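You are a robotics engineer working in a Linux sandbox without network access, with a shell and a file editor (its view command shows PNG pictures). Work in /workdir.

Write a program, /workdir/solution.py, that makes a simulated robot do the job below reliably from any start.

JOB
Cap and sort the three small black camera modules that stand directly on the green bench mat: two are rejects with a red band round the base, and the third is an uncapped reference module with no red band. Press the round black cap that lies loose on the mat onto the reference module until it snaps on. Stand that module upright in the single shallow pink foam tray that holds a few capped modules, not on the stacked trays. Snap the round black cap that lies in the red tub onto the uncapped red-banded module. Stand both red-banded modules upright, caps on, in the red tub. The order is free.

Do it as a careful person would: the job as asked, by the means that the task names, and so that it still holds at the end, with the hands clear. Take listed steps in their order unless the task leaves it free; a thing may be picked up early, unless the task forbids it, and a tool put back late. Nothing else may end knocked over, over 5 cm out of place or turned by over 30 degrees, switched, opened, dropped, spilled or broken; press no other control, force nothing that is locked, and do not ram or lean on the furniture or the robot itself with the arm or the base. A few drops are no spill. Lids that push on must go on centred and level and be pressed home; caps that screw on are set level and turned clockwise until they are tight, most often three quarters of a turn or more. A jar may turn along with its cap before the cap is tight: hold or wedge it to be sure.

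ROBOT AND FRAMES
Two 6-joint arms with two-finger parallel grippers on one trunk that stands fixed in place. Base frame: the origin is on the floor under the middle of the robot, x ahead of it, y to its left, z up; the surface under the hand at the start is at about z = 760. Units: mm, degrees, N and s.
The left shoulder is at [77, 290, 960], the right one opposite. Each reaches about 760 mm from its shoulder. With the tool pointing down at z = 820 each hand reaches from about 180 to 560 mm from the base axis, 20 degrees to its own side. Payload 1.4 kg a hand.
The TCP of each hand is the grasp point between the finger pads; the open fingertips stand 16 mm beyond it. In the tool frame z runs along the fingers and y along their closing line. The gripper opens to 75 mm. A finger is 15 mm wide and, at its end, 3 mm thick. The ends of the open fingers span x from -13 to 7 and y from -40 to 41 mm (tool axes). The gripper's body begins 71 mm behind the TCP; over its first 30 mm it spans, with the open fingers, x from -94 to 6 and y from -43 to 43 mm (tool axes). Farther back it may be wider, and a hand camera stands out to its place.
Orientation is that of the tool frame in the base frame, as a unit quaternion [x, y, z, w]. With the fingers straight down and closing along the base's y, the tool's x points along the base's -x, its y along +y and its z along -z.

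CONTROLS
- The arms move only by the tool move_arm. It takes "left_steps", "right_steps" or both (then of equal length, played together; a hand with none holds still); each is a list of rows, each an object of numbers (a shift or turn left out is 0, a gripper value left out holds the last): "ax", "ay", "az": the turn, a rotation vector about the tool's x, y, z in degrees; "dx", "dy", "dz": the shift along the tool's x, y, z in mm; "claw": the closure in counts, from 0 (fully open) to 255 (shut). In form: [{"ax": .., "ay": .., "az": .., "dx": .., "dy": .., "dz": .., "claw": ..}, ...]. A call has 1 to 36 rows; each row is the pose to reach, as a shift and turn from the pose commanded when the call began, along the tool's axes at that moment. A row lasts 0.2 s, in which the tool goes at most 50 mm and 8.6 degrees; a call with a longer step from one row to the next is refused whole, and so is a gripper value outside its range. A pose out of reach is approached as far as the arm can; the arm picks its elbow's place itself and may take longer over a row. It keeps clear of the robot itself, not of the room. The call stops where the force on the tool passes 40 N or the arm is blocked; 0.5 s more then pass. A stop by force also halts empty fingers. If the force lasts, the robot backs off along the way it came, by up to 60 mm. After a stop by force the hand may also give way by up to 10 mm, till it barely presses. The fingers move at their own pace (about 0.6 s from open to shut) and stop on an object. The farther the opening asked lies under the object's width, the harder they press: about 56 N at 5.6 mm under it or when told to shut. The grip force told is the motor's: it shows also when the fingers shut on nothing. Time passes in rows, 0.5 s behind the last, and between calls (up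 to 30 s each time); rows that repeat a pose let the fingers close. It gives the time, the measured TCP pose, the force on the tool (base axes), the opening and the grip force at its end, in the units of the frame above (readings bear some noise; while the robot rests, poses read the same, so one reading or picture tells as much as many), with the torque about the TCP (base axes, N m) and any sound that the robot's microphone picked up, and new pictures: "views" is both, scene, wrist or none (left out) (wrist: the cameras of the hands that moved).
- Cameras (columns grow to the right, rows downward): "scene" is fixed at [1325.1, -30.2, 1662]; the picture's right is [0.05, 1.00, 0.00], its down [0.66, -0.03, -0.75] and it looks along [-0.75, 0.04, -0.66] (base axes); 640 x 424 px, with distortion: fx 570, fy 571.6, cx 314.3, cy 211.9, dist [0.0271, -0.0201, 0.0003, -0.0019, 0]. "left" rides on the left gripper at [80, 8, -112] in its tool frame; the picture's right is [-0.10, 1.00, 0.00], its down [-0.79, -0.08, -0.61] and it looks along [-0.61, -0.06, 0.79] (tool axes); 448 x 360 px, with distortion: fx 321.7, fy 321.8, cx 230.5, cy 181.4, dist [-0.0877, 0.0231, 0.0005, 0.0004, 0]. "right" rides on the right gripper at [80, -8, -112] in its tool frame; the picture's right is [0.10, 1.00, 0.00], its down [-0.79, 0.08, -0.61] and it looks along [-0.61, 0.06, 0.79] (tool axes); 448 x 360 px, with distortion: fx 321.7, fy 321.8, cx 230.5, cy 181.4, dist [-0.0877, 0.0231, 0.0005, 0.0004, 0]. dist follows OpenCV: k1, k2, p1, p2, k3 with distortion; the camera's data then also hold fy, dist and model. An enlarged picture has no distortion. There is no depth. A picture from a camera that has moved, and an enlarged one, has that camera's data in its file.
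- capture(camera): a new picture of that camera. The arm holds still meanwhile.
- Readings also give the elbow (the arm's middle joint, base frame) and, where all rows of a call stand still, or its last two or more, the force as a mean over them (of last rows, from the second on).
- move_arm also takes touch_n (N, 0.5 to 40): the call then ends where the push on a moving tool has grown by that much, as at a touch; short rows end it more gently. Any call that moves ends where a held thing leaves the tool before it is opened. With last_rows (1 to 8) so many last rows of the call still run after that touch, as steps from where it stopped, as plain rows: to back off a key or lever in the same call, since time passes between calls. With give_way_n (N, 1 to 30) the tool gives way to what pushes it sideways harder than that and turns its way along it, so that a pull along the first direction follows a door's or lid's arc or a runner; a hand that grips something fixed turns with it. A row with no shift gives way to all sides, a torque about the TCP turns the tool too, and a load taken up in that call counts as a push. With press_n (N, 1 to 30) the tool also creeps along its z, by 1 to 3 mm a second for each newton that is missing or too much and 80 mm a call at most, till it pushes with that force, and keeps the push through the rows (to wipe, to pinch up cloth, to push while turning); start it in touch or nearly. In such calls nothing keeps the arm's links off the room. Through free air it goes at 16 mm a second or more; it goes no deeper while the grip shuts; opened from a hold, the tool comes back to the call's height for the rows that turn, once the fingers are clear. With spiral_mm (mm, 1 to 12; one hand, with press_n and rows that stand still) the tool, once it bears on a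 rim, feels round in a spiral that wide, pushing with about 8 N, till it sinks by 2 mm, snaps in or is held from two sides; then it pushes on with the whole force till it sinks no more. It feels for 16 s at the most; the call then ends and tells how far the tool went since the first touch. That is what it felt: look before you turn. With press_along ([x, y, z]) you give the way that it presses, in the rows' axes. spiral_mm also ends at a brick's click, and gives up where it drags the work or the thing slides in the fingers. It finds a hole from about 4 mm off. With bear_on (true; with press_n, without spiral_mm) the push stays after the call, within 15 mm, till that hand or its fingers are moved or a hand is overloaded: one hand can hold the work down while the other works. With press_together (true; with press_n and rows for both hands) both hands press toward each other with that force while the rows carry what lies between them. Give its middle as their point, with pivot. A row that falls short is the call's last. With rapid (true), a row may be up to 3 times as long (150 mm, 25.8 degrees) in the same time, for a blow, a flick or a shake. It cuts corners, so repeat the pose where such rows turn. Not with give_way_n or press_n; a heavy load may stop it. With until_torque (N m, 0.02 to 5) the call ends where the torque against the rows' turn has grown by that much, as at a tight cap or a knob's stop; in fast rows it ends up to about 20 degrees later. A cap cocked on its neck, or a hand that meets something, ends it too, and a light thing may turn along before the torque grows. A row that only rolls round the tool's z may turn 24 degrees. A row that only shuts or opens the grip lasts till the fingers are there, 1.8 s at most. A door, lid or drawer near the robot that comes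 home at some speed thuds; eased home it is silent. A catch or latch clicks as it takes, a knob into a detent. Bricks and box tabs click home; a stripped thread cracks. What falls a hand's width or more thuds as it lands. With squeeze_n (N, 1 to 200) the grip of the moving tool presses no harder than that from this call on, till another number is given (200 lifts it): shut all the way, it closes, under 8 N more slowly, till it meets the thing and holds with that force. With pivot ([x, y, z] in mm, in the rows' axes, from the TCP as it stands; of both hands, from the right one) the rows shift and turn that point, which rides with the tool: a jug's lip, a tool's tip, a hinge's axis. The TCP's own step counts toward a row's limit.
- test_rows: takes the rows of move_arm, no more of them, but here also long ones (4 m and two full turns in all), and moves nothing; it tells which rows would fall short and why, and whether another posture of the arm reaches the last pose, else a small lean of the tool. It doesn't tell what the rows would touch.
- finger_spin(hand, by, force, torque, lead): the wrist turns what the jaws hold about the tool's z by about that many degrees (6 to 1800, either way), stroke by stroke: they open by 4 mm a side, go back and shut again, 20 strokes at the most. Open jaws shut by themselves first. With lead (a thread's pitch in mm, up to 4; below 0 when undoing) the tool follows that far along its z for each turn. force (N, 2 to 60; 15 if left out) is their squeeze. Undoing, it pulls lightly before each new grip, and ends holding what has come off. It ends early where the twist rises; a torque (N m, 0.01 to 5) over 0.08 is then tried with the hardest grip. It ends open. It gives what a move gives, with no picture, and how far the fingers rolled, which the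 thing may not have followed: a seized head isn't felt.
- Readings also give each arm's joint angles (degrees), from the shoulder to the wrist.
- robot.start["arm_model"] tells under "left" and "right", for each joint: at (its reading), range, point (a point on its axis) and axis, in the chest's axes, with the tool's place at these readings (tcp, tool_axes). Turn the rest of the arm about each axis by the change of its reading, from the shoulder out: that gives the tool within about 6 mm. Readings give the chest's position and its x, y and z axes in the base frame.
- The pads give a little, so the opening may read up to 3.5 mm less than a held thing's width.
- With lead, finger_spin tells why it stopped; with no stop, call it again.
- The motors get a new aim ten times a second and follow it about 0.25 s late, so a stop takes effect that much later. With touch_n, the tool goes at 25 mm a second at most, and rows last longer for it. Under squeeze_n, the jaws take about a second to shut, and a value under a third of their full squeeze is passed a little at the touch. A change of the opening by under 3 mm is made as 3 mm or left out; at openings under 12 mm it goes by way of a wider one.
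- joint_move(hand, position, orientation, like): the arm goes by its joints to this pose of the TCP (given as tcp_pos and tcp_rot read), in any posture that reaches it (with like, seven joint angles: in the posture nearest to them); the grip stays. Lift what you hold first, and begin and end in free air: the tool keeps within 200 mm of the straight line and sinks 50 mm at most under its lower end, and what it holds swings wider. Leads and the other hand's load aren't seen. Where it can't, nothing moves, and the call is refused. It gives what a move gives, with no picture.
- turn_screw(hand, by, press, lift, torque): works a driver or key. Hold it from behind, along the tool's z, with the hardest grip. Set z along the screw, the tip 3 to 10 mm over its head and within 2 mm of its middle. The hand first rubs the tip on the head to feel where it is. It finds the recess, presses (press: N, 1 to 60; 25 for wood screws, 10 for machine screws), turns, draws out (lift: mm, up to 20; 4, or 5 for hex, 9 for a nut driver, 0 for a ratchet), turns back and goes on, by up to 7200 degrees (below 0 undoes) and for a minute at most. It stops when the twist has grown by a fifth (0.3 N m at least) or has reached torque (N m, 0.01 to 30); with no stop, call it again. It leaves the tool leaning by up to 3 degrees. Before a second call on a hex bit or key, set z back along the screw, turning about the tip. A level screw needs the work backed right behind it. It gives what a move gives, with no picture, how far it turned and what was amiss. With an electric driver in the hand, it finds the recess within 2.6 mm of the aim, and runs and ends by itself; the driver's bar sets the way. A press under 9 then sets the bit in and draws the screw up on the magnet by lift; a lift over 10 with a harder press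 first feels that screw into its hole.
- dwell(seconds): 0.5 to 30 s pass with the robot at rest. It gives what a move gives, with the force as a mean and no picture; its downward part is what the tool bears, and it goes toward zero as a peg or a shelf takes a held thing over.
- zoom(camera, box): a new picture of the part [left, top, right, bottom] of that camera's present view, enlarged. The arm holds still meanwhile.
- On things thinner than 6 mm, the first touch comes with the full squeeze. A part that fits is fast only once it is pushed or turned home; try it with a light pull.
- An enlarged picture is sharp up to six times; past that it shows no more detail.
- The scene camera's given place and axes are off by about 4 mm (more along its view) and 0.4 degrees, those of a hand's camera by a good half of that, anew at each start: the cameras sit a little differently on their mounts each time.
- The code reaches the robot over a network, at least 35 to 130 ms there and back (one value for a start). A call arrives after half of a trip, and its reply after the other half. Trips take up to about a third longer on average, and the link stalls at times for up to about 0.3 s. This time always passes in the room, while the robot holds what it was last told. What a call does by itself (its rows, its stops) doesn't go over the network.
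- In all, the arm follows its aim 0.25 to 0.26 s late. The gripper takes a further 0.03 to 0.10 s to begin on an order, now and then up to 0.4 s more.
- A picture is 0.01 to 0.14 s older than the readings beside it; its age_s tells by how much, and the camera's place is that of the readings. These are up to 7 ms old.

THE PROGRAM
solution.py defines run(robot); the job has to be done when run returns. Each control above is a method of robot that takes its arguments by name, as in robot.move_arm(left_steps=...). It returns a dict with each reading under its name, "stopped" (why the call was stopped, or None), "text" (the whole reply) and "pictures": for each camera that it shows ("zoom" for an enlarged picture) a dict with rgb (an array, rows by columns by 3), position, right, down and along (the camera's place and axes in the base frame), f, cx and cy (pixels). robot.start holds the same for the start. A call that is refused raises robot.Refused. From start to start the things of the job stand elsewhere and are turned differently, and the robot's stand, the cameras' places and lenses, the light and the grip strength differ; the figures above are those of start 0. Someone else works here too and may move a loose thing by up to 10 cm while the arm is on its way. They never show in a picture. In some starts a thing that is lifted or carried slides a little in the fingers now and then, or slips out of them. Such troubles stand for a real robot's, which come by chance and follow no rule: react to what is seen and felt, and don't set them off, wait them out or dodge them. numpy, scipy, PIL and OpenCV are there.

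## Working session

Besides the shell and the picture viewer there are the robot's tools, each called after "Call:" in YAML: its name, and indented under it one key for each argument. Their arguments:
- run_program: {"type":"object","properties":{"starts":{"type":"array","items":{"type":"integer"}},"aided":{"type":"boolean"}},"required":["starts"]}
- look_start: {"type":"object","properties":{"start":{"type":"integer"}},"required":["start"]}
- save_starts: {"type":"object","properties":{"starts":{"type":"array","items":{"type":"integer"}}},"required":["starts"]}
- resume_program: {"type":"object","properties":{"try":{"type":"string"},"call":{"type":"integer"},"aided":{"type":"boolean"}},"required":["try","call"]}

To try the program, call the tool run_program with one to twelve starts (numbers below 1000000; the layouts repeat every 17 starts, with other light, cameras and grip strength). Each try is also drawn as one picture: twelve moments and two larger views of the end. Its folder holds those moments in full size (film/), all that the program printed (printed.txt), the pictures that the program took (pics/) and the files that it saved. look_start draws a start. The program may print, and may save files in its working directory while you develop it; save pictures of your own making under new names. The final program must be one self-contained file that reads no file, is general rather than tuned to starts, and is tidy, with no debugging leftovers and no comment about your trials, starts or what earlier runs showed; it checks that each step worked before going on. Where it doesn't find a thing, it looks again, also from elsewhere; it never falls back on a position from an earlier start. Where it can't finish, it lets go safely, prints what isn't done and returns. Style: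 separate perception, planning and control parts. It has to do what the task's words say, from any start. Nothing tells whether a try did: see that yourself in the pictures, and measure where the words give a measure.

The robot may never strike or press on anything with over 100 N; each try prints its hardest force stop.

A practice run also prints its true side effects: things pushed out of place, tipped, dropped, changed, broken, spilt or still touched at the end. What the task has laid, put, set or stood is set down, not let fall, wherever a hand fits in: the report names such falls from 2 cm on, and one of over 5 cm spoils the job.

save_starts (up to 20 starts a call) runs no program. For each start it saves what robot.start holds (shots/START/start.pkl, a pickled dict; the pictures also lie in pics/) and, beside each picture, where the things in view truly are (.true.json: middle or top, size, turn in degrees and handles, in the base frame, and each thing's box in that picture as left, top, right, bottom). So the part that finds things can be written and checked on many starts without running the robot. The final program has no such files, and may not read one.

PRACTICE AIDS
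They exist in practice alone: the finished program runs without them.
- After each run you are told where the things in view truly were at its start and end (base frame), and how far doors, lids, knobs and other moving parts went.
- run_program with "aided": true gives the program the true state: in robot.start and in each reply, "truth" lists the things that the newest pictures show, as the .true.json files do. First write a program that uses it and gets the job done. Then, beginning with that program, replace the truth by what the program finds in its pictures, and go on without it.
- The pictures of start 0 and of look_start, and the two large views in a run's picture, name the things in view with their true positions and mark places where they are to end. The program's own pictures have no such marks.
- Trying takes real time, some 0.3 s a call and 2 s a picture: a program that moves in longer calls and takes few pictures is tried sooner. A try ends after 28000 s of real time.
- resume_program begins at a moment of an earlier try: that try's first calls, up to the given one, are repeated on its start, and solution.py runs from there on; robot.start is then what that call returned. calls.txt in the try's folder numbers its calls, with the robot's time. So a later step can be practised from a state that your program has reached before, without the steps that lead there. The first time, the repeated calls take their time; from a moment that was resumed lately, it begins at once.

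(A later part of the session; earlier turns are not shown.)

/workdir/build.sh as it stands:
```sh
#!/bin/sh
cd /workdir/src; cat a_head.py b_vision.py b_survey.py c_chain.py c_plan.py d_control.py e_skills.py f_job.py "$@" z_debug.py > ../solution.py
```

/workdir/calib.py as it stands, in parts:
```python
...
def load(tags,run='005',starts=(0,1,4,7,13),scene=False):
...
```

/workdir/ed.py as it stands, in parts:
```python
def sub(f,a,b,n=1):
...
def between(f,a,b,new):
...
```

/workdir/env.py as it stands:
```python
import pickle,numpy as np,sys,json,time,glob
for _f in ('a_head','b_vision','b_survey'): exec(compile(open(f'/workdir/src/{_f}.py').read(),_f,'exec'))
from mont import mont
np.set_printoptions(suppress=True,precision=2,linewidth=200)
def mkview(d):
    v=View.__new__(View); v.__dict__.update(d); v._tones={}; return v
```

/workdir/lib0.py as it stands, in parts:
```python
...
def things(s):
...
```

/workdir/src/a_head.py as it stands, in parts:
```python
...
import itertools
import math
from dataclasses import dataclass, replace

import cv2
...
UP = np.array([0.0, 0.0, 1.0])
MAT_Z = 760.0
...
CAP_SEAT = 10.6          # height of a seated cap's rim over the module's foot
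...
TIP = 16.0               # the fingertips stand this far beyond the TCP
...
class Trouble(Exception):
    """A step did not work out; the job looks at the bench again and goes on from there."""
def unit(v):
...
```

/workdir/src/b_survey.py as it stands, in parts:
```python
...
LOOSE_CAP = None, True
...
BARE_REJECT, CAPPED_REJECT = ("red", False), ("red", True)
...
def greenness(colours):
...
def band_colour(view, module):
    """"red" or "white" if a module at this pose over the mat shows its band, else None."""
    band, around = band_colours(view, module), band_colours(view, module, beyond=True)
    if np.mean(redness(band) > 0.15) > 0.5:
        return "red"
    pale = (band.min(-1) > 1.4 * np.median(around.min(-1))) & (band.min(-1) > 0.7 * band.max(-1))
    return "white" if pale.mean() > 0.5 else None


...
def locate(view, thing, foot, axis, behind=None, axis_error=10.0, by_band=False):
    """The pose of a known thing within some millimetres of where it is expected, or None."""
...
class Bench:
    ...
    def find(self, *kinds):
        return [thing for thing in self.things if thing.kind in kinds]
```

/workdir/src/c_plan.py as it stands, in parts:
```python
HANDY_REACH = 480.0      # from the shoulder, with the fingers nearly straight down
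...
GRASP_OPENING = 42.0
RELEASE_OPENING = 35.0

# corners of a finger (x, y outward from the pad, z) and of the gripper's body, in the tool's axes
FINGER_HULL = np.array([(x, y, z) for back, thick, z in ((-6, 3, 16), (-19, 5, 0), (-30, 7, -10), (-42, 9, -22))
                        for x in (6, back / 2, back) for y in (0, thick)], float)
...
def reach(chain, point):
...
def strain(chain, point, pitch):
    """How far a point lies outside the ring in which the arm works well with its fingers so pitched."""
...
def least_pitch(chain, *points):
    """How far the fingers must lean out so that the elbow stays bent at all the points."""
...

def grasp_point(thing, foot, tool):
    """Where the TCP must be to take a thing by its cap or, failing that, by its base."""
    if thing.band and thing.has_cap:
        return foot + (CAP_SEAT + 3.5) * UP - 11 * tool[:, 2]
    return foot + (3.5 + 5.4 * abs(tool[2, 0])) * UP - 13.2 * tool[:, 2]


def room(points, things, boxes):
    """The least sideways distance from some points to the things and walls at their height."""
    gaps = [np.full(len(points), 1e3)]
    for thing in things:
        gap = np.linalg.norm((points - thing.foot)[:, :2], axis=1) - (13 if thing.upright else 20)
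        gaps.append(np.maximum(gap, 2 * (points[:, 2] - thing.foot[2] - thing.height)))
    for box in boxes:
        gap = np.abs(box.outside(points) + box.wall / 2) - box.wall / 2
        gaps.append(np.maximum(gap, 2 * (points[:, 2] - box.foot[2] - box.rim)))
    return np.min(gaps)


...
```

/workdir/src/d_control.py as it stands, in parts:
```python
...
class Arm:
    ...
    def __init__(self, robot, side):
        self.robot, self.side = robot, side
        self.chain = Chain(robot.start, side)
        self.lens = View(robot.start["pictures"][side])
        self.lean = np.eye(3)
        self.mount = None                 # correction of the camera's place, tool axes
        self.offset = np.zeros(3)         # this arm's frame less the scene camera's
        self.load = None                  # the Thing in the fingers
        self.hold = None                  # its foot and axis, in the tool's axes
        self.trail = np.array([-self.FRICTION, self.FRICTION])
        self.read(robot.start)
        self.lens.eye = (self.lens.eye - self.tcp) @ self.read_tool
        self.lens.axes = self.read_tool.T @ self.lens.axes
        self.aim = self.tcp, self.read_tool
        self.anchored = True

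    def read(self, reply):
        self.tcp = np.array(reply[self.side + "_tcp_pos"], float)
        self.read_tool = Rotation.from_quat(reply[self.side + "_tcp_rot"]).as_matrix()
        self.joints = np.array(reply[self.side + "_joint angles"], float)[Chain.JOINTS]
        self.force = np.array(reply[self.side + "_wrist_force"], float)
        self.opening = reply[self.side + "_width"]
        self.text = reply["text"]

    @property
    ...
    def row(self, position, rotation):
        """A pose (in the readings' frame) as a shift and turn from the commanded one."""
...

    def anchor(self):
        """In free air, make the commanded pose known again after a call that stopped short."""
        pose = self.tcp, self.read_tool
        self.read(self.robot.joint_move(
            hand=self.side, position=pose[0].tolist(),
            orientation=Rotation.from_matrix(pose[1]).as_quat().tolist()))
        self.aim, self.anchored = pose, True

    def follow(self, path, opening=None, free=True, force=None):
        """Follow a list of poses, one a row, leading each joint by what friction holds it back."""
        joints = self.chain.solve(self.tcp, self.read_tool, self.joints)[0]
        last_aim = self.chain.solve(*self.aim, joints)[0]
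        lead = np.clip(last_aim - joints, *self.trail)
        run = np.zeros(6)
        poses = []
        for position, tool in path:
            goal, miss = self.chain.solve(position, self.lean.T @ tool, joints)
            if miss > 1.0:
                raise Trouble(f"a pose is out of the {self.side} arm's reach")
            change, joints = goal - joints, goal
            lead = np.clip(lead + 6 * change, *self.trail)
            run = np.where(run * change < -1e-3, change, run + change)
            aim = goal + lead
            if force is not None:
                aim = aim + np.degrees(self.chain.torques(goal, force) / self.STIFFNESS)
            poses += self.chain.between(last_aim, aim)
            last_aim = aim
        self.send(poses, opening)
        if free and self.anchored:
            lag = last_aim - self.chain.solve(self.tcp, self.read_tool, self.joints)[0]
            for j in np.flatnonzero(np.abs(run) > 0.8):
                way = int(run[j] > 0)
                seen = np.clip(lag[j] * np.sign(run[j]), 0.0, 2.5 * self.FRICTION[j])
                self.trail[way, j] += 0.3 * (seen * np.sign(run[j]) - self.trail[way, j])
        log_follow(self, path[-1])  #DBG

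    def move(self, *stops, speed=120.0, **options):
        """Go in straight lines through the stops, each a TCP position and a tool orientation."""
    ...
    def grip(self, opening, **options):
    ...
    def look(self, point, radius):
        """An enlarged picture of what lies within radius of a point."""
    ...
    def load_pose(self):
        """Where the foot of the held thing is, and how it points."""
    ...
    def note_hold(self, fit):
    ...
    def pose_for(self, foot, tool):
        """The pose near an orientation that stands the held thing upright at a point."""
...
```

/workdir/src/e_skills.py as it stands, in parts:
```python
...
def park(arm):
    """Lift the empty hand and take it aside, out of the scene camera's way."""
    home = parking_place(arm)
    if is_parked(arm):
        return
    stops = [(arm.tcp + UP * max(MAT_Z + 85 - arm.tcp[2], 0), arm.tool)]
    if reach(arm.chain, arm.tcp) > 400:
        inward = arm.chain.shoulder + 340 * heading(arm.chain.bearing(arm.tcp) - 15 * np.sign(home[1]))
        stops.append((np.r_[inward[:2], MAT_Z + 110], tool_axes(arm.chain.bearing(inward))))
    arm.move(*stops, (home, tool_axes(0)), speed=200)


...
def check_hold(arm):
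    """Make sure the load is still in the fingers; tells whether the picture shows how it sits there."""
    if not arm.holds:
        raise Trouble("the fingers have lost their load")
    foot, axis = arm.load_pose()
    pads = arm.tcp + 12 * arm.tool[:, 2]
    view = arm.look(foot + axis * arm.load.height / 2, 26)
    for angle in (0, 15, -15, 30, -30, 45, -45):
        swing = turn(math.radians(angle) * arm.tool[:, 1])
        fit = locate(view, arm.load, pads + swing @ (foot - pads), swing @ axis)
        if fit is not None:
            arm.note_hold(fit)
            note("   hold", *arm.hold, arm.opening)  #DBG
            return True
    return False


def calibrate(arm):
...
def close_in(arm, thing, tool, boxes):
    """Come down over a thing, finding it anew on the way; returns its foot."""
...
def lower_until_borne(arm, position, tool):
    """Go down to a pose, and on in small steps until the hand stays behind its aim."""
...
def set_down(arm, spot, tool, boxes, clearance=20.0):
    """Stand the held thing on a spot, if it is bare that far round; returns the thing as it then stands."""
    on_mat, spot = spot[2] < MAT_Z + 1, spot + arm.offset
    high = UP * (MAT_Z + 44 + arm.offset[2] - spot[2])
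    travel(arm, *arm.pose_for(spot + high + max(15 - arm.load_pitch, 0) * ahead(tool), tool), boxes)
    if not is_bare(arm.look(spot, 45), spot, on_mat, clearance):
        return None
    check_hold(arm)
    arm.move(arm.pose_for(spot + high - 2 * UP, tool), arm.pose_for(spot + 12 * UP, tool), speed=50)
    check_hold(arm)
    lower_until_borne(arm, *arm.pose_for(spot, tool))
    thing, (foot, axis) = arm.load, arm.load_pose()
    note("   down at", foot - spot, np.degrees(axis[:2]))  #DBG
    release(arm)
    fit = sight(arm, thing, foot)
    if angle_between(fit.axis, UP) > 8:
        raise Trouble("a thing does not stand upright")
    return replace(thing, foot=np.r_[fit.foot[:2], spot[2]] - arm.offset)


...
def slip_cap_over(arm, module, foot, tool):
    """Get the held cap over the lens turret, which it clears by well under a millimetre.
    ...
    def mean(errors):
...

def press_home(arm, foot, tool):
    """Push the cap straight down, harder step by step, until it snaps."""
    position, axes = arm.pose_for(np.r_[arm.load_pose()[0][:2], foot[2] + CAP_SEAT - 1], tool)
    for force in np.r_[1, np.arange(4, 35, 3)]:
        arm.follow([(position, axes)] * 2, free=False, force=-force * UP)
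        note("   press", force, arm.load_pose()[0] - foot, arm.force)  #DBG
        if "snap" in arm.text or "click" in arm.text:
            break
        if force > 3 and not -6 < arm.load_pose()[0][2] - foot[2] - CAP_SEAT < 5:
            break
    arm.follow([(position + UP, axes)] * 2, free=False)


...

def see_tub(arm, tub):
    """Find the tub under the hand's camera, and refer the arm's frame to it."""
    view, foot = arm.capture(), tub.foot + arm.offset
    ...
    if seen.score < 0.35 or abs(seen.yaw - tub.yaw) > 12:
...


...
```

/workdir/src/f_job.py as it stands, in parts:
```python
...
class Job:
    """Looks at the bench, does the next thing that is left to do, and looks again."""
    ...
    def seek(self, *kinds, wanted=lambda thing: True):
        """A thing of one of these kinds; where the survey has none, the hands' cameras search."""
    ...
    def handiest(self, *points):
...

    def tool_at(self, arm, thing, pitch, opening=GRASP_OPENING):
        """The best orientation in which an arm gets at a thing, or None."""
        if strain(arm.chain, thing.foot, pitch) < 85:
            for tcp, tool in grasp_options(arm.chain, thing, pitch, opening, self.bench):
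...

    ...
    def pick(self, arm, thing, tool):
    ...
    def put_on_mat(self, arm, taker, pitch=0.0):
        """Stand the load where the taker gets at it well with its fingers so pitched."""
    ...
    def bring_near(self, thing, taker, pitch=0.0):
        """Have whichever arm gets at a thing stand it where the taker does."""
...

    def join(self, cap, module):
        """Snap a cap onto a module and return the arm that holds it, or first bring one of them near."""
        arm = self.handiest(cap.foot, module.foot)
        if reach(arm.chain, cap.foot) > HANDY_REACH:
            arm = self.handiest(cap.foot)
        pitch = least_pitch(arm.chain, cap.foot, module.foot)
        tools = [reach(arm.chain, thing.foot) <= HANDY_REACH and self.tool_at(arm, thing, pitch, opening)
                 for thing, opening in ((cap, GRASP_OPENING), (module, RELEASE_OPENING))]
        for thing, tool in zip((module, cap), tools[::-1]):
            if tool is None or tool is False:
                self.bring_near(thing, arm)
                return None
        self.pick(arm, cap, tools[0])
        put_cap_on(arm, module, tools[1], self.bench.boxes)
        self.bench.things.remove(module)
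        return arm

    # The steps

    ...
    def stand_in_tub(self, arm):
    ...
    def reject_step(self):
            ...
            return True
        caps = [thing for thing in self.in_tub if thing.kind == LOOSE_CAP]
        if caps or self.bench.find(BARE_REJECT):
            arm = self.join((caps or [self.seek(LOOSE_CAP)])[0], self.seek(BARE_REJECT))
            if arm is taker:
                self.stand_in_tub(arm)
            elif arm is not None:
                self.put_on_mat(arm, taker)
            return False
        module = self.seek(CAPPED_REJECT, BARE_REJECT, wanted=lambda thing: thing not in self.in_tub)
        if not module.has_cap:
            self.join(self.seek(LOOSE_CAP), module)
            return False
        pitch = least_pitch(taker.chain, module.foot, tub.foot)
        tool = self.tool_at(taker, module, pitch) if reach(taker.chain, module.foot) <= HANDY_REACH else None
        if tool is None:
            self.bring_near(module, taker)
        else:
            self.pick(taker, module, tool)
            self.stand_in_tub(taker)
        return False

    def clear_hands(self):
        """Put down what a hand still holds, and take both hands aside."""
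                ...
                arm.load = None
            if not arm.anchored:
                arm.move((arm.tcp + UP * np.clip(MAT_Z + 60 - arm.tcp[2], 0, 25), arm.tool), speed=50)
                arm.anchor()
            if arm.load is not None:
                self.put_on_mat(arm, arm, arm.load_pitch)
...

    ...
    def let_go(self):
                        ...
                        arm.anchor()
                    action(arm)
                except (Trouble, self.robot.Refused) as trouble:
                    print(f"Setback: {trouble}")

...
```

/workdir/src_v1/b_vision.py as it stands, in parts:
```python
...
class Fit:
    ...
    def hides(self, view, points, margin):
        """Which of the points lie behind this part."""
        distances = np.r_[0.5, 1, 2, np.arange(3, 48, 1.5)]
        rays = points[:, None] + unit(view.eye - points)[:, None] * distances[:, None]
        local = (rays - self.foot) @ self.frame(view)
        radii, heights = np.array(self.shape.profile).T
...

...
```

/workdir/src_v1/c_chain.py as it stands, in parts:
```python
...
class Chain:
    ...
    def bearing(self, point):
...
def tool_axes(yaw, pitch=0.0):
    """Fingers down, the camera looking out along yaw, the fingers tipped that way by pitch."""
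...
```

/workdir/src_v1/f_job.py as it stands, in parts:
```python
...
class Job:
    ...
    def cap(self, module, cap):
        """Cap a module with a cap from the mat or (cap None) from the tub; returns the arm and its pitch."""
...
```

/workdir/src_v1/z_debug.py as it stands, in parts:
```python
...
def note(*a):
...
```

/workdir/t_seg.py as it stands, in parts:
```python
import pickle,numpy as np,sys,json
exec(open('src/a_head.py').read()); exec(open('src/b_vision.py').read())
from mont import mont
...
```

Call:
run_program:
  starts: [9,4,12]
  aided: true

```text
start 9: the program ran to its end; ended at 242 s after 210 calls; force stops 0; side effects: none; picture: runs/016_start9/film.png
truly, at the start (base frame, mm): reference module middle [378.0, 150.0, 770.0], turned 46.0 degrees; foam work tray top [650.0, 49.0, 768.0], turned -90.0 degrees; red-banded reject module middle [277.0, -36.0, 770.0], turned 33.0 degrees; reject tub top [297.0, -245.0, 763.0], turned 122.0 degrees; red-banded reject module middle [300.0, -150.0, 770.0], turned -90.0 degrees; round cap middle [300.0, -150.0, 777.0], turned -90.0 degrees; round cap middle [297.0, -245.0, 770.0], turned 122.0 degrees; reject tub middle [297.0, -245.0, 777.0], turned 122.0 degrees; round cap middle [507.0, -101.0, 785.0], turned 80.0 degrees; camera module middle [507.0, -101.0, 778.0], turned 80.0 degrees; round cap middle [514.0, -66.0, 785.0], turned -150.0 degrees; camera module middle [514.0, -66.0, 778.0], turned -150.0 degrees; round cap middle [539.0, -103.0, 785.0], turned -140.0 degrees; camera module middle [539.0, -103.0, 778.0], turned -140.0 degrees; round cap middle [548.0, -58.0, 785.0], turned -145.0 degrees; round cap middle [360.0, 100.0, 766.0], turned -90.0 degrees
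truly, at the end (base frame, mm): reference module middle [378.0, 150.0, 770.0], turned 46.0 degrees; foam work tray top [650.0, 49.0, 768.0], turned -90.0 degrees; red-banded reject module middle [277.0, -36.0, 770.0], turned 33.0 degrees; reject tub top [297.0, -245.0, 763.0], turned 122.0 degrees; red-banded reject module middle [308.0, -130.0, 770.0], turned -106.0 degrees; round cap middle [308.0, -130.0, 777.0], turned -106.0 degrees; round cap middle [297.0, -245.0, 770.0], turned 122.0 degrees; reject tub middle [297.0, -245.0, 777.0], turned 122.0 degrees; round cap middle [507.0, -101.0, 785.0], turned 80.0 degrees; camera module middle [507.0, -101.0, 778.0], turned 80.0 degrees; round cap middle [514.0, -66.0, 785.0], turned -150.0 degrees; camera module middle [514.0, -66.0, 778.0], turned -150.0 degrees; round cap middle [539.0, -103.0, 785.0], turned -140.0 degrees; camera module middle [539.0, -103.0, 778.0], turned -140.0 degrees; round cap middle [360.0, 100.0, 766.0], turned -90.0 degrees; round cap middle [548.0, -58.0, 785.0], turned -145.0 degrees

start 4: the program crashed; ended at 40 s after 41 calls; force stops 0; side effects: reject module/cap came off; picture: runs/016_start4/film.png
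truly, at the start (base frame, mm): reference module middle [239.0, -7.0, 770.0], turned 80.0 degrees; foam work tray top [601.0, 127.0, 768.0], turned -92.0 degrees; red-banded reject module middle [316.0, 43.0, 770.0], turned 163.0 degrees; reject tub top [339.0, -226.0, 763.0], turned 143.0 degrees; red-banded reject module middle [300.0, -100.0, 770.0], turned -90.0 degrees; round cap middle [300.0, -100.0, 777.0], turned -90.0 degrees; round cap middle [360.0, 150.0, 766.0], turned -90.0 degrees; round cap middle [339.0, -226.0, 770.0], turned 143.0 degrees; reject tub middle [339.0, -226.0, 777.0], turned 143.0 degrees; round cap middle [460.0, 17.0, 785.0], turned -152.0 degrees; round cap middle [452.0, -17.0, 785.0], turned 78.0 degrees; camera module middle [460.0, 17.0, 778.0], turned -152.0 degrees; camera module middle [452.0, -17.0, 778.0], turned 78.0 degrees; round cap middle [494.0, 24.0, 785.0], turned -147.0 degrees; round cap middle [484.0, -21.0, 785.0], turned -142.0 degrees; camera module middle [494.0, 24.0, 778.0], turned -147.0 degrees
truly, at the end (base frame, mm): reference module middle [239.0, -7.0, 770.0], turned 80.0 degrees; foam work tray top [601.0, 127.0, 768.0], turned -92.0 degrees; red-banded reject module middle [316.0, 43.0, 770.0], turned 163.0 degrees; reject tub top [339.0, -226.0, 763.0], turned 143.0 degrees; red-banded reject module middle [298.0, -99.0, 770.0], turned -85.0 degrees; round cap middle [300.0, -96.0, 781.0], turned -95.0 degrees; round cap middle [339.0, -226.0, 770.0], turned 143.0 degrees; reject tub middle [339.0, -226.0, 777.0], turned 143.0 degrees; round cap middle [452.0, -17.0, 785.0], turned 78.0 degrees; camera module middle [452.0, -17.0, 778.0], turned 78.0 degrees; round cap middle [460.0,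 17.0, 785.0], turned -152.0 degrees; camera module middle [460.0, 17.0, 778.0], turned -152.0 degrees; round cap middle [484.0, -21.0, 785.0], turned -142.0 degrees; camera module middle [484.0, -21.0, 778.0], turned -142.0 degrees; round cap middle [494.0, 24.0, 785.0], turned -147.0 degrees; camera module middle [494.0, 24.0, 778.0], turned -147.0 degrees
Traceback (most recent call last):
  File "solution.py", line 1649, in run
    _run(robot)
    ~~~~^^^^^^^
  File "solution.py", line 1615, in run
    foot = sight(arm, thing, foot).foot
           ~~~~~^^^^^^^^^^^^^^^^^^
  File "solution.py", line 1077, in sight
    raise Trouble("a thing is not where it was seen")
<run_path>.Trouble: a thing is not where it was seen

start 12: the program ran to its end; ended at 247 s after 210 calls; force stops 0; side effects: none; picture: runs/016_start12/film.png
truly, at the start (base frame, mm): reference module middle [327.0, 98.0, 770.0], turned -118.0 degrees; foam work tray top [650.0, 149.0, 768.0], turned -90.0 degrees; red-banded reject module middle [381.0, -25.0, 770.0], turned -28.0 degrees; reject tub top [306.0, -191.0, 763.0], turned -152.0 degrees; red-banded reject module middle [300.0, -50.0, 770.0], turned -90.0 degrees; round cap middle [300.0, -50.0, 777.0], turned -90.0 degrees; round cap middle [360.0, 200.0, 766.0], turned -90.0 degrees; round cap middle [306.0, -191.0, 770.0], turned -152.0 degrees; reject tub middle [306.0, -191.0, 777.0], turned -152.0 degrees; round cap middle [507.0, -1.0, 785.0], turned 80.0 degrees; camera module middle [507.0, -1.0, 778.0], turned 80.0 degrees; round cap middle [514.0, 34.0, 785.0], turned -150.0 degrees; camera module middle [514.0, 34.0, 778.0], turned -150.0 degrees; round cap middle [539.0, -3.0, 785.0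], turned -140.0 degrees; camera module middle [539.0, -3.0, 778.0], turned -140.0 degrees; round cap middle [548.0, 42.0, 785.0], turned -145.0 degrees
truly, at the end (base frame, mm): reference module middle [327.0, 98.0, 770.0], turned -118.0 degrees; foam work tray top [650.0, 149.0, 768.0], turned -90.0 degrees; red-banded reject module middle [381.0, -25.0, 770.0], turned -28.0 degrees; reject tub top [306.0, -191.0, 763.0], turned -152.0 degrees; red-banded reject module middle [321.0, -26.0, 770.0], turned -87.0 degrees; round cap middle [321.0, -26.0, 777.0], turned -89.0 degrees; round cap middle [306.0, -191.0, 770.0], turned -152.0 degrees; reject tub middle [306.0, -191.0, 777.0], turned -152.0 degrees; round cap middle [507.0, -1.0, 785.0], turned 80.0 degrees; camera module middle [507.0, -1.0, 778.0], turned 80.0 degrees; round cap middle [514.0, 34.0, 785.0], turned -150.0 degrees; camera module middle [514.0, 34.0, 778.0], turned -150.0 degrees; round cap middle [539.0, -3.0, 785.0], turned -140.0 degrees; camera module middle [539.0, -3.0, 778.0], turned -140.0 degrees; round cap middle [360.0, 200.0, 766.0], turned -90.0 degrees; round cap middle [548.0, 42.0, 785.0], turned -145.0 degrees
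```

```bash
cd /workdir && grep -h "EXP" runs/016_start9/dbg.txt runs/016_start4/dbg.txt runs/016_start12/dbg.txt | sed 's/\[\] \[\] \[\] \[\] \[\]/-/' | cut -c4- | paste - - ; tail -22 runs/016_start4/dbg.txt | cut -c1-150
```

```text
 0 tip 8.01 sq 200 w 24.1 -	 1 tip 10.01 sq 200 w 24.1 -
 2 tip 10.21 sq 200 w 23.8 -	 3 tip 12.31 sq 200 w 23.8 -
 4 tip 6.11 sq 20 w 24.5 -	 5 tip 8.11 sq 20 w 24.5 -
 6 tip 10.81 sq 20 w 23.8 -	 7 tip 10.51 sq 20 w 23.8 -
 8 tip 7.31 sq 200 w 23.8 -	 9 tip 8.91 sq 200 w 23.4 -
 10 tip 11.21 sq 200 w 23.0 -	 11 tip 12.41 sq 200 w 23.0 -
 12 tip 7.21 sq 20 w 24.5 -	 13 tip 7.01 sq 20 w 24.5 -
 14 tip 10.01 sq 20 w 23.8 -	 15 tip 10.31 sq 20 w 23.8 -
 16 tip 7.01 sq 200 w 24.5 -	 17 tip 9.21 sq 200 w 23.0 -
 18 tip 9.51 sq 200 w 23.0 -	 19 tip 11.61 sq 200 w 23.0 -
 20 tip 6.71 sq 20 w 24.5 -	 21 tip 7.71 sq 20 w 24.5 -
 22 tip 9.41 sq 20 w 24.5 -	 23 tip 10.81 sq 20 w 24.1 -
 0 tip 7.02 sq 200 w 24.3 -	 1 tip 9.42 sq 200 w 23.9 ['pop'] [] [] [] []
 0 tip 6.87 sq 200 w 23.9 -	 1 tip 9.07 sq 200 w 23.9 -
 2 tip 10.07 sq 200 w 23.2 -	 3 tip 12.67 sq 200 w 23.2 -
 4 tip 5.47 sq 20 w 24.2 -	 5 tip 8.17 sq 20 w 24.2 -
 6 tip 9.07 sq 20 w 24.2 -	 7 tip 11.67 sq 20 w 23.6 -
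 8 tip 7.87 sq 200 w 23.9 -	 9 tip 10.37 sq 200 w 23.2 -
 10 tip 10.67 sq 200 w 23.2 -	 11 tip 10.67 sq 200 w 22.9 -
 12 tip 5.27 sq 20 w 24.5 -	 13 tip 7.97 sq 20 w 24.2 -
 14 tip 9.27 sq 20 w 24.8 -	 15 tip 9.77 sq 20 w 24.8 -
 16 tip 7.97 sq 200 w 24.2 -	 17 tip 9.77 sq 200 w 24.2 -
 18 tip 11.07 sq 200 w 23.9 -	 19 tip 11.97 sq 200 w 23.6 -
 20 tip 7.07 sq 20 w 24.5 -	 21 tip 7.07 sq 20 w 24.5 -
 22 tip 8.37 sq 20 w 24.5 -	 23 tip 10.77 sq 20 w 23.9 -
   fingers [-0.3   3.64  3.78] 0.87 16
   locate red True [297.86 -99.81 761.48] off [ 1.59 -2.93  3.25] tilt [ 0.02 -0.  ] 0.47 red 17
    mv r 17.0 [297.9 -99.8 786. ] err [-0.5  0.9 -0.4] [-0.1 -0.   0.1] F [-2.  -0.6  2.5] w 42.2
    mv r 19.5 [297.  -99.8 796.5] err [ 0.1 -0.1  0.3] [-0.1  0.2 -0.1] F [ 1.6  2.2 -3.6] w 24.3
    mv r 20.7 [297.  -99.8 780.5] err [1.  1.2 3.9] [0.  0.  0.2] F [-0.3 -0.1  5.3] w 24.3
    mv r 21.4 [298.  -98.6 784.7] err [-0.6 -0.6  0.1] [-0.1  0.2 -0. ] F [0.5 0.3 0.9] w 24.3
EXP 0 tip 7.02 sq 200 w 24.3 [] [] [] [] []
    mv r 24.3 [297.1 -98.8 809.4] err [ 1.4 -0.4  0.4] [ 0.1 -0.1  0. ] F [ 3.9  2.3 -2.6] w 42.2
   locate red True [298.76 -98.86 761.77] off [0.88 0.95 0.29] tilt [-0.4   0.07] 0.44 red 25
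    mv r 26.1 [297.9 -97.8 787.5] err [-0.3 -0.2 -0.7] [-0.1 -0.   0.1] F [ 0.1 -0.2  1.6] w 42.2
   !! 27.8 ['heard: pop'] None
    mv r 28.6 [297.3 -98.  798.9] err [ 0.2  0.2 -3.2] [-0.1  0.2  0.1] F [ 2.3  1.6 -4.4] w 23.9
    mv r 29.6 [297.3 -98.  782.9] err [ 0.6  0.5 10.9] [-0.3  0.2 -0.3] F [ 2.   0.6 12.1] w 23.9
    mv r 32.1 [297.3 -98.  786.9] err [ 0.8 -0.6  6.4] [-0.3  0.3  0.1] F [ 3.1  3.6 15.4] w 23.9
    mv r 33.1 [297.3 -98.  786.9] err [-0.3 -0.2  5.9] [-0.2  0.3  0.2] F [ 1.6  1.4 21.6] w 23.9
    mv r 34.1 [297.3 -98.  786.9] err [ 0.8  1.2 -0.2] [ 0.  -0.2 -0.2] F [-0.6 -0.1 26.9] w 23.2
    mv r 35.0 [297.3 -98.  786.9] err [ 0.7  0.2 -1. ] [0.1 0.1 0.1] F [-1.   1.  29.3] w 23.2
    mv r 36.2 [297.3 -98.  786.9] err [0.4 1.4 2.2] [ 0.1 -0.2 -0.2] F [ 4.4  3.4 -0.6] w 23.2
    mv r 37.0 [297.7 -96.6 789.4] err [-0.2 -0.8  0.2] [-0.   0.1 -0.1] F [-1.2 -0.6 -1.4] w 23.2
EXP 1 tip 9.42 sq 200 w 23.9 ['pop'] [] [] [] []
    mv r 39.9 [297.7 -97.2 814.8] err [1.6 0.7 0.2] [ 0.3 -0.  -0.1] F [-2.1 -1.5 -2.3] w 42.2
   locate red True [296.39 -98.58 766.86] off [-2.37  0.28  5.1 ] tilt [3.75 4.45] 0.16 None 39
```

```bash
cd /workdir && python - <<'EOF'
import re,glob
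for run in sorted(glob.glob('runs/01[23]_start*')):
    L=open(run+'/dbg.txt').read().split('\n'); last=None; out=[]
    for i,l in enumerate(L):
        if l.startswith('   pair'):
            pass
        if l.startswith('   hold'): last=l
        if l.startswith('   press 1 '):
            z=float(re.findall(r'[-\d.]+',last)[2]); w=last.split()[-1]
            ev=[];f=1
            for m in L[i-2:i+40]:
                if m.startswith('   press'): f=int(m.split()[1])
                if 'heard' in m: ev.append((f,m.split('heard: ')[1].split("'")[0]))
                if 'locate' in m: break
            out.append(f'z{z-16:.1f} w{w} {ev}')
    if out: print(run[5:],' | '.join(out))
EOF
```

```text
012_start0 z-0.2 w24.3 [(1, 'snap')] | z0.9 w23.1 [(10, 'snap')]
012_start13 z0.1 w24.7 [(7, 'snap')] | z1.3 w22.9 [(16, 'snap')]
012_start4 z0.4 w24.7 [(10, 'snap')] | z0.2 w25.1 [(7, 'snap')]
012_start7 z0.8 w24.8 [(13, 'snap')] | z-0.5 w23.4 [(4, 'snap')]
013_start1 z0.4 w24.6 [(10, 'snap')] | z-0.2 w22.8 [(10, 'snap')]
013_start10 z0.9 w24.8 [(7, 'snap')]
013_start11 z-0.3 w24.9 [(10, 'snap')] | z0.0 w23.4 [(7, 'snap')]
013_start12 z-0.6 w24.5 [(4, 'snap'), (7, 'pop')] | z-0.9 w24.5 [(4, 'snap'), (7, 'pop')] | z-0.8 w24.5 [(22, 'snap'), (25, 'pop')] | z0.6 w24.2 [(4, 'snap')] | z-1.0 w23.2 [(10, 'snap')]
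013_start2 z-0.1 w22.9 [(10, 'snap')]
013_start3 z-0.8 w24.4 [(7, 'snap')] | z0.1 w23.3 [(13, 'snap')]
013_start4 z-0.7 w24.7 [(7, 'snap')] | z1.9 w23.2 [(13, 'snap')]
013_start5 z0.4 w24.6 [(13, 'snap')] | z-0.5 w23.0 [(10, 'snap')]
013_start6 z0.3 w24.8 [(13, 'snap')] | z-0.1 w23.1 [(13, 'snap')]
013_start7 z1.2 w24.8 [(13, 'snap')] | z1.4 w23.4 [(7, 'snap')]
013_start8 z-0.2 w24.6 [(7, 'snap')] | z-0.1 w23.1 [(4, 'snap')]
013_start9 z-0.9 w23.0 [(34, 'snap')] | z-0.2 w23.0 [(4, 'snap')]
```

```bash
cd /workdir && cat > src/x_map.py <<'EOF'
def run(robot):
    job = Job(robot); job.clear_hands()
    arm = job.arms[0]
    for z in (790, 840, 880, 930):
        for name, yawf in (("b", lambda b: b), ("b+45", lambda b: b + 45), ("b-45", lambda b: b - 45)):
            out = []
            for y in (-100, -50, 0, 50, 100, 150, 200, 250, 330):
                lo, hi = 150, 350
                for _ in range(5):
                    x = (lo + hi) / 2; p = np.array([x, y, z])
                    t = robot.test_rows(left_steps=[arm.row(np.array([380, y, z]), tool_axes(yawf(arm.chain.bearing(p)))), arm.row(p, tool_axes(yawf(arm.chain.bearing(p))))])["text"]
                    if "row 2: the arm would meet" in t or "would meet" in t.split("row 2")[-1] and "row 2" in t: lo = x
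                    else: hi = x
                out.append(int(hi))
            note("MAP", z, name, out)
    note(t)
    note(robot.test_rows(left_steps=[arm.row(np.array([x, 0, 850.]), tool_axes(0)) for x in (350, 200, 180, 160, 350)])["text"])
EOF
./build.sh x_map.py
```

```text
(no output)
```

Call:
run_program:
  starts: [10]
  aided: true

```text
start 10: the program ran to its end; ended at 42 s after 543 calls; force stops 0; side effects: none; picture: runs/017_start10/film.png
truly, at the start (base frame, mm): reference module middle [244.0, -1.0, 770.0], turned -77.0 degrees; foam work tray top [665.0, 129.0, 768.0], turned -92.0 degrees; red-banded reject module middle [346.0, -32.0, 770.0], turned 139.0 degrees; reject tub top [356.0, -242.0, 763.0], turned -122.0 degrees; red-banded reject module middle [300.0, -100.0, 770.0], turned -90.0 degrees; round cap middle [300.0, -100.0, 777.0], turned -90.0 degrees; round cap middle [360.0, 150.0, 766.0], turned -90.0 degrees; round cap middle [356.0, -242.0, 770.0], turned -122.0 degrees; reject tub middle [356.0, -242.0, 777.0], turned -122.0 degrees; round cap middle [526.0, 17.0, 785.0], turned -152.0 degrees; camera module middle [526.0, 17.0, 778.0], turned -152.0 degrees; round cap middle [518.0, -18.0, 785.0], turned 78.0 degrees; camera module middle [518.0, -18.0, 778.0], turned 78.0 degrees; round cap middle [560.0, 24.0, 785.0], turned -147.0 degrees; camera module middle [560.0, 24.0, 778.0], turned -147.0 degrees; round cap middle [550.0, -20.0, 785.0], turned -142.0 degrees
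truly, at the end (base frame, mm): reference module middle [244.0, -1.0, 770.0], turned -77.0 degrees; foam work tray top [665.0, 129.0, 768.0], turned -92.0 degrees; red-banded reject module middle [346.0, -32.0, 770.0], turned 139.0 degrees; reject tub top [356.0, -242.0, 763.0], turned -122.0 degrees; red-banded reject module middle [300.0, -100.0, 770.0], turned -90.0 degrees; round cap middle [356.0, -242.0, 770.0], turned -122.0 degrees; reject tub middle [356.0, -242.0, 777.0], turned -122.0 degrees; round cap middle [360.0, 150.0, 766.0], turned -90.0 degrees; round cap middle [300.0, -100.0, 777.0], turned -90.0 degrees; cover dish middle [545.0, -500.0, 768.0], turned -90.0 degrees; oval cover middle [527.0, -552.0, 769.0], turned -76.0 degrees; camera module middle [626.0, -236.0, 823.0], turned -84.0 degrees; camera module middle [627.0, -203.0, 823.0], turned -88.0 degrees; camera module middle [628.0, -169.0, 823.0], turned -81.0 degrees; round cap middle [518.0, -18.0, 785.0], turned 78.0 degrees
```

```bash
cd /workdir && grep -v " mv " runs/017_start10/dbg.txt | cut -c1-500; grep -h -B3 "has been moved" runs/013_start[78]/dbg.txt | grep -v " mv " | cut -c1-150; grep -h SETBACK runs/013_start5/dbg.txt; grep -c "round \[" runs/013_start*/dbg.txt | tr '\n' ' '
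```

```text
MAP 790 b [156, 225, 225, 218, 218, 212, 206, 193, 200]
MAP 790 b+45 [156, 193, 193, 193, 187, 181, 175, 193, 218]
MAP 790 b-45 [206, 250, 243, 243, 237, 225, 225, 225, 206]
MAP 840 b [156, 212, 212, 206, 206, 206, 200, 225, 225]
MAP 840 b+45 [156, 193, 187, 187, 181, 175, 175, 187, 206]
MAP 840 b-45 [156, 218, 218, 218, 212, 212, 212, 212, 193]
MAP 880 b [156, 156, 156, 156, 156, 156, 187, 212, 218]
MAP 880 b+45 [156, 156, 156, 156, 156, 156, 156, 156, 156]
MAP 880 b-45 [156, 156, 156, 156, 156, 156, 156, 156, 156]
MAP 930 b [156, 156, 156, 156, 156, 156, 156, 175, 181]
MAP 930 b+45 [156, 156, 156, 156, 156, 156, 156, 156, 156]
MAP 930 b-45 [156, 156, 156, 156, 156, 156, 156, 156, 156]
every row is in reach
left hand would fall short: row 4 (row 4: the arm would meet the robot's body; short by 12.0 mm and 0.0 degrees; another posture of the arm reaches the last pose)
   locate white False [355.41  -5.85 760.54] off [ 1.28 -1.77  0.29] tilt [0.69 0.8 ] 0.34 white 27
   offset [ 42.22 -41.83   0.45] lean [1.93 0.06 0.01]
SETBACK a thing has been moved
--
   locate None True [288.49  62.25 761.65] off [-0.73 -0.23  1.29] tilt [-0.14 -0.34] 0.65 None 51
   offset [ 3.89 -5.26  1.6 ] lean [1.59 0.2  0.01]
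SETBACK a thing has been moved
--
   locate white False [402.48  67.09 765.9 ] off [-1.63  3.46  3.84] tilt [ 2.79 -7.39] 0.35 white 25
   offset [ 29.77 -25.76   9.69] lean [-8.28 -5.91  0.18]
SETBACK a thing has been moved
--
   locate None True [337.67 116.93 761.95] off [ 2.08 -2.59 -3.92] tilt [-2.77  7.03] 0.53 None 48
   offset [-11.82  12.02   4.59] lean [-1.22 -3.14  0.02]
SETBACK a thing has been moved
SETBACK a thing is not where it was seen
runs/013_start1/dbg.txt:3 runs/013_start10/dbg.txt:0 runs/013_start11/dbg.txt:3 runs/013_start12/dbg.txt:3 runs/013_start2/dbg.txt:3 runs/013_start3/dbg.txt:3 runs/013_start4/dbg.txt:3 runs/013_start5/dbg.txt:3 runs/013_start6/dbg.txt:3 runs/013_start7/dbg.txt:3 runs/013_start8/dbg.txt:3 runs/013_start9/dbg.txt:3 
```

```bash
cd /workdir && python - <<'EOF'
exec(open('env.py').read())
R=pickle.load(open('runs/013_start10/rec.pkl','rb'))
M=[r for r in R if r[0]=='move'][-2:]
for r in M:
    A=Rotation.from_quat(r[3]['left_tcp_rot']).as_matrix(); print(r[3]['left_tcp_pos'], np.degrees(np.arctan2(-A[1,0],-A[0,0])), A[:,2], r[3]['left_joint angles'])
for s in (5,7,8):
    R=pickle.load(open(f'runs/013_start{s}/rec.pkl','rb')); last={}
    for r in R:
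        if r[0]=='move':
            T=r[3].get('truth') or []; T=T['things'] if isinstance(T,dict) else T
            c=[t['centre'] for t in T if t['name']=='reference module']
            if c and c[0]!=last and r[3]['time_s']<40: print(s,r[3]['time_s'],c); last=c[0]
EOF
grep -B6 -A3 SETBACK runs/013_start5/dbg.txt | cut -c1-160; grep -c " mv " runs/013_start6/dbg.txt; grep "touch" runs/013_start6/dbg.txt | tail -30 | awk '{print $NF, $(NF-1)}' | tr '\n' ';'; python showrec.py runs/013_start8 24,25,47,48 4
```

```text
[184.8, -38.0, 860.4] -69.20567128158085 [ 0.01 -0.06 -1.  ] [69.4, 30.2, 0.0, 93.3, 53.2, 89.4, 0.2]
[184.8, -38.0, 860.4] -69.20567128158085 [ 0.01 -0.06 -1.  ] [69.4, 30.2, 0.0, 93.3, 53.2, 89.4, 0.2]
5 2.0 [[364.0, 20.0, 770.0]]
5 34.0 [[364.0, 19.0, 770.0]]
7 2.4 [[320.0, 40.0, 770.0]]
8 1.6 [[364.0, 91.0, 770.0]]
    mv r 100.3 [ 230.  -330.1  930. ] err [ 0.2 -0.8 -0.2] [-0.5 -0.5 -0.1] F [ 2.8  0.5 -0.2] w 74.9
    mv l 103.5 [365.8  79.5 847.7] err [-2.1  1.1 -1. ] [0.1 0.  0.3] F [-7.6  4.  -1.3] w 74.9
   locate red False [368.06  79.38 762.04] off [ 4.39 -2.55 -7.69] tilt [-0.07 -0.21] 0.6 red 109
   offset [ 18.58 -14.82   2.04] lean [3.68 1.04 0.01]
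    mv l 105.2 [368.   79.1 820. ] err [ 0.6  0.5 -0. ] [-0.1 -0.2  0. ] F [-0.6  0.   3.3] w 41.7
   locate red False [364.34  76.73 764.02] off [-3.62 -2.35  1.98] tilt [1.35 1.88] 0.08 None 111
SETBACK a thing is not where it was seen
    mv l 108.3 [230.2 329.9 930. ] err [ 0.2 -0.7  0.6] [-0.1 -0.2  0. ] F [ 3.2 -1.1  1. ] w 41.7
   ident [280.93 -98.91 760.  ] 0.44 0.37 None red 115
   ident [369.36 167.76 760.  ] 0.19 0.42 red None 116
108
1 5;1 6;2 7;3 9;
```

View /tmp/v.png

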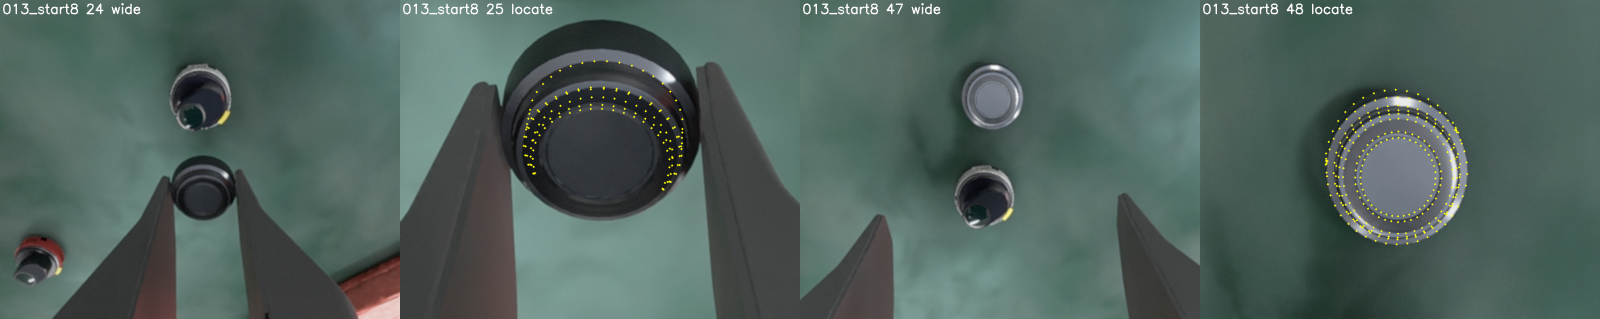

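```bash
cd /workdir && python showrec.py runs/013_start5 108,109,111,7:26,7:27 5
```

```text
(no output)
```

View /tmp/v.png

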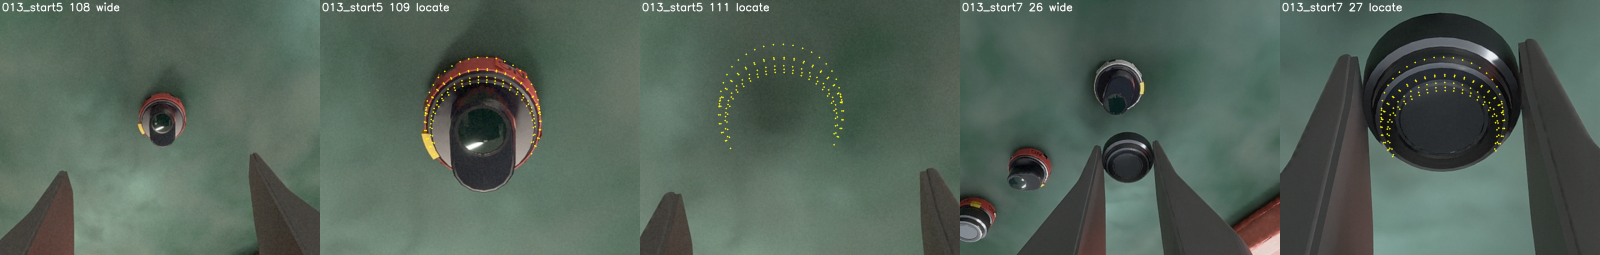

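```bash
cd /workdir && cp -r src src_v2 && python - <<'EOF'
from ed import *
sub('src/b_vision.py','''        distances = np.r_[0.5, 1, 2, np.arange(3, 48, 1.5)]
        rays = points[:, None] + unit(view.eye - points)[:, None] * distances[:, None]
''','''        toward = unit(view.eye - points)
        first = np.maximum(((self.foot - points) * toward).sum(1) - 16, 0)
        distances = first[:, None] + np.r_[0.5, 1, 2, np.arange(3, 48, 1.5)]
        rays = points[:, None] + toward[:, None] * distances[..., None]
''')
sub('src/b_survey.py','''    pale = (band.min(-1) > 1.4 * np.median(around.min(-1))) & (band.min(-1) > 0.7 * band.max(-1))
    return "white" if pale.mean() > 0.5 else None
''','''    grey = np.abs(greenness(band)) < max(0.05, 0.4 * np.median(greenness(around)))
    return "white" if np.mean(grey & (band.min(-1) > 0.9 * np.median(around.min(-1)))) > 0.5 else None
''')
between('src/c_plan.py','def grasp_point','def room','''def grasp_point(thing, foot, tool):
    """Where the TCP must be to take a thing by its cap or, failing that, by its base.

    The fingertips stay above a cap's rim: in the joint below it they would prise the cap off.
    """
    if thing.band and thing.has_cap:
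        return foot + (CAP_SEAT + 1.2) * UP - TIP * tool[:, 2]
    return foot + ((3.7 if thing.band else 4.5) + 5.4 * abs(tool[2, 0])) * UP - 13.2 * tool[:, 2]


''')
sub('src/c_plan.py','''RELEASE_OPENING = 35.0
''','''RELEASE_OPENING = 35.0
CARRYING_SQUEEZE = 25.0
FULL_SQUEEZE = 200.0
''')
sub('src/d_control.py','''        self.trail = np.array([-self.FRICTION, self.FRICTION])
''','''        self.sound = None                 # the last "snap" or "pop" of a cap
        self.trail = np.array([-self.FRICTION, self.FRICTION])
''')
sub('src/d_control.py','''        self.text = reply["text"]
''','''        self.sound = ([self.sound] + re.findall(r"\\b(snap|pop)\\b", reply["text"]))[-1]
''')
sub('src/a_head.py','import math\n','import math\nimport re\n')
between('src/d_control.py','    def anchor','    def follow','''    def anchor(self):
        """In free air, make the commanded pose known again after a call that stopped short."""
        if self.anchored:
            return
        pose = self.tcp, self.read_tool
        try:
            self.read(self.robot.joint_move(
                hand=self.side, position=pose[0].tolist(),
                orientation=Rotation.from_matrix(pose[1]).as_quat().tolist()))
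        except self.robot.Refused:
            return
        self.aim, self.anchored = pose, True

''')
sub('src/e_skills.py','''        stops.append((np.r_[inward[:2], MAT_Z + 110], tool_axes(arm.chain.bearing(inward))))
    arm.move(*stops, (home, tool_axes(0)), speed=200)
''','''        inward = np.array([max(inward[0], 280), inward[1], MAT_Z + 110])
        stops.append((inward, tool_axes(arm.chain.bearing(inward))))
    arm.move(*stops, (home, tool_axes(0)), speed=200)
    arm.anchor()
''')
sub('src/e_skills.py','''    arm.note_hold(fit)
    arm.load = thing
    arm.grip(0)
    arm.hold[0][1] = 0.0
''','''    arm.note_hold(fit)
    arm.load, arm.sound = thing, None
    arm.grip(0, squeeze_n=CARRYING_SQUEEZE if thing.band else FULL_SQUEEZE)
    arm.hold[0][1] = 0.0
    reseat_cap(arm)
''')
between('src/e_skills.py','def press_home','def see_tub','''def press_home(arm, position, tool):
    """Push the held cap straight down, harder step by step, till it snaps and a little beyond."""
    arm.sound, limit = None, 34
    for force in range(1, 35, 3):
        arm.follow([(position, tool)] * 2, free=False, force=-force * UP)
        note("   press", force, arm.tcp - position, arm.force)  #DBG
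        if force >= limit or (force > 3 and abs(arm.tcp[2] - position[2] - 0.5) > 5.5):
            break
        if arm.sound == "snap":
            limit = min(limit, force + 6)
    arm.follow([(position + UP, tool)] * 2, free=False)


def reseat_cap(arm):
    """If the cap of the held module has popped while it stands, grip it higher and press it on again."""
    for _ in range(2):
        if arm.sound == "pop":
            position, tool = arm.tcp + 1.5 * UP, arm.tool
            arm.grip(RELEASE_OPENING)
            arm.move((position + 10 * UP, tool), (position, tool), speed=40, free=False)
            arm.grip(0, squeeze_n=FULL_SQUEEZE)
            arm.hold = arm.hold[0] - 1.5 * UP @ tool, arm.hold[1]
            press_home(arm, arm.tcp - UP, tool)


def put_cap_on(arm, module, tool, boxes):
    """Snap the held cap onto a module; the hand ends holding the capped module in the air."""
    capped = replace(module, has_cap=True)
    for _ in range(2):
        foot = close_in(arm, module, tool, boxes)
        if not check_hold(arm):
            raise Trouble("the cap has turned in the fingers")
        foot = slip_cap_over(arm, module, foot, tool)
        press_home(arm, *arm.pose_for(np.r_[arm.load_pose()[0][:2], foot[2] + CAP_SEAT - 1], tool))
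        reseat_cap(arm)
        arm.move((arm.tcp + 30 * UP, arm.tool), speed=50)
        rim, axis = arm.load_pose()
        fit = locate(arm.look(rim, 28), capped, rim - CAP_SEAT * axis, axis, by_band=True)
        if fit is not None:
            arm.load = capped
            arm.note_hold(fit)
            return
    raise Trouble("the cap does not snap on")


''')
sub('src/e_skills.py','''    lower_until_borne(arm, *arm.pose_for(spot, tool))
    thing,''','''    lower_until_borne(arm, *arm.pose_for(spot, tool))
    reseat_cap(arm)
    thing,''')
sub('src/f_job.py','''                try:
                    if not arm.anchored:
                        arm.anchor()
                    action(arm)''','''                try:
                    action(arm)''')
between('src/f_job.py','    def join','    # The steps','''    def join(self, cap, module):
        """Snap a cap onto a module and return the arm that holds it, or first bring one of them near."""
        arm = self.handiest(cap.foot, module.foot)
        if reach(arm.chain, cap.foot) > HANDY_REACH:
            arm = self.handiest(cap.foot)
        pitch, tools = least_pitch(arm.chain, cap.foot, module.foot), {}
        for thing, opening in ((module, RELEASE_OPENING), (cap, GRASP_OPENING)):
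            tools[thing] = self.tool_at(arm, thing, pitch, opening, HANDY_REACH)
            if tools[thing] is None:
                self.bring_near(thing, arm)
                return None
        self.pick(arm, cap, tools[cap])
        put_cap_on(arm, module, tools[module], self.bench.boxes)
        self.bench.things.remove(module)
        return arm

''')
sub('src/f_job.py','''pitch, opening=GRASP_OPENING):
        """The best orientation in which an arm gets at a thing, or None."""
        if strain(arm.chain, thing.foot, pitch) < 85:''','''pitch, opening=GRASP_OPENING, farthest=math.inf):
        """The best orientation in which an arm gets at a thing, or None."""
        if strain(arm.chain, thing.foot, pitch) < 85 and reach(arm.chain, thing.foot) <= farthest:''')
between('src/f_job.py','        caps = [thing for thing in self.in_tub','    def clear_hands','''        caps = [thing for thing in self.in_tub if thing.kind == LOOSE_CAP]
        kinds = (BARE_REJECT,) if caps else (BARE_REJECT, CAPPED_REJECT)
        module = self.seek(*kinds, wanted=lambda thing: thing.kind == BARE_REJECT or thing not in self.in_tub)
        if not module.has_cap:
            arm = self.join(caps[0] if caps else self.seek(LOOSE_CAP), module)
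            if arm is taker:
                self.stand_in_tub(arm)
            elif arm is not None:
                self.put_on_mat(arm, taker)
            return False
        tool = self.tool_at(taker, module, least_pitch(taker.chain, module.foot, tub.foot), farthest=HANDY_REACH)
        if tool is None:
            self.bring_near(module, taker)
        else:
            self.pick(taker, module, tool)
            self.stand_in_tub(taker)
        return False

''')
sub('src/b_survey.py','''        return [thing for thing in self.things if thing.kind in kinds]''','''        return [thing for kind in kinds for thing in self.things if thing.kind == kind]''')
EOF
./build.sh; python -c "import ast;ast.parse(open('solution.py').read())"; grep -n "\.text" solution.py
cat > summ.sh <<'EOF'
#!/bin/sh
for d in $(ls -d runs/$1_start* | sort -V); do echo "$(basename $d) $(tail -1 $d/calls.txt | cut -d' ' -f1,2) | $(cut -c1-60 $d/printed.txt | sed 's/Setback: //;s/Done: the reference.*/DONE/' | tr '\n' ';') | $(grep -o "heard: [a-z, ]*" $d/dbg.txt 2>/dev/null| cut -c8- | tr '\n' ' ')"; done
EOF
chmod +x summ.sh
```

```text
(no output)
```

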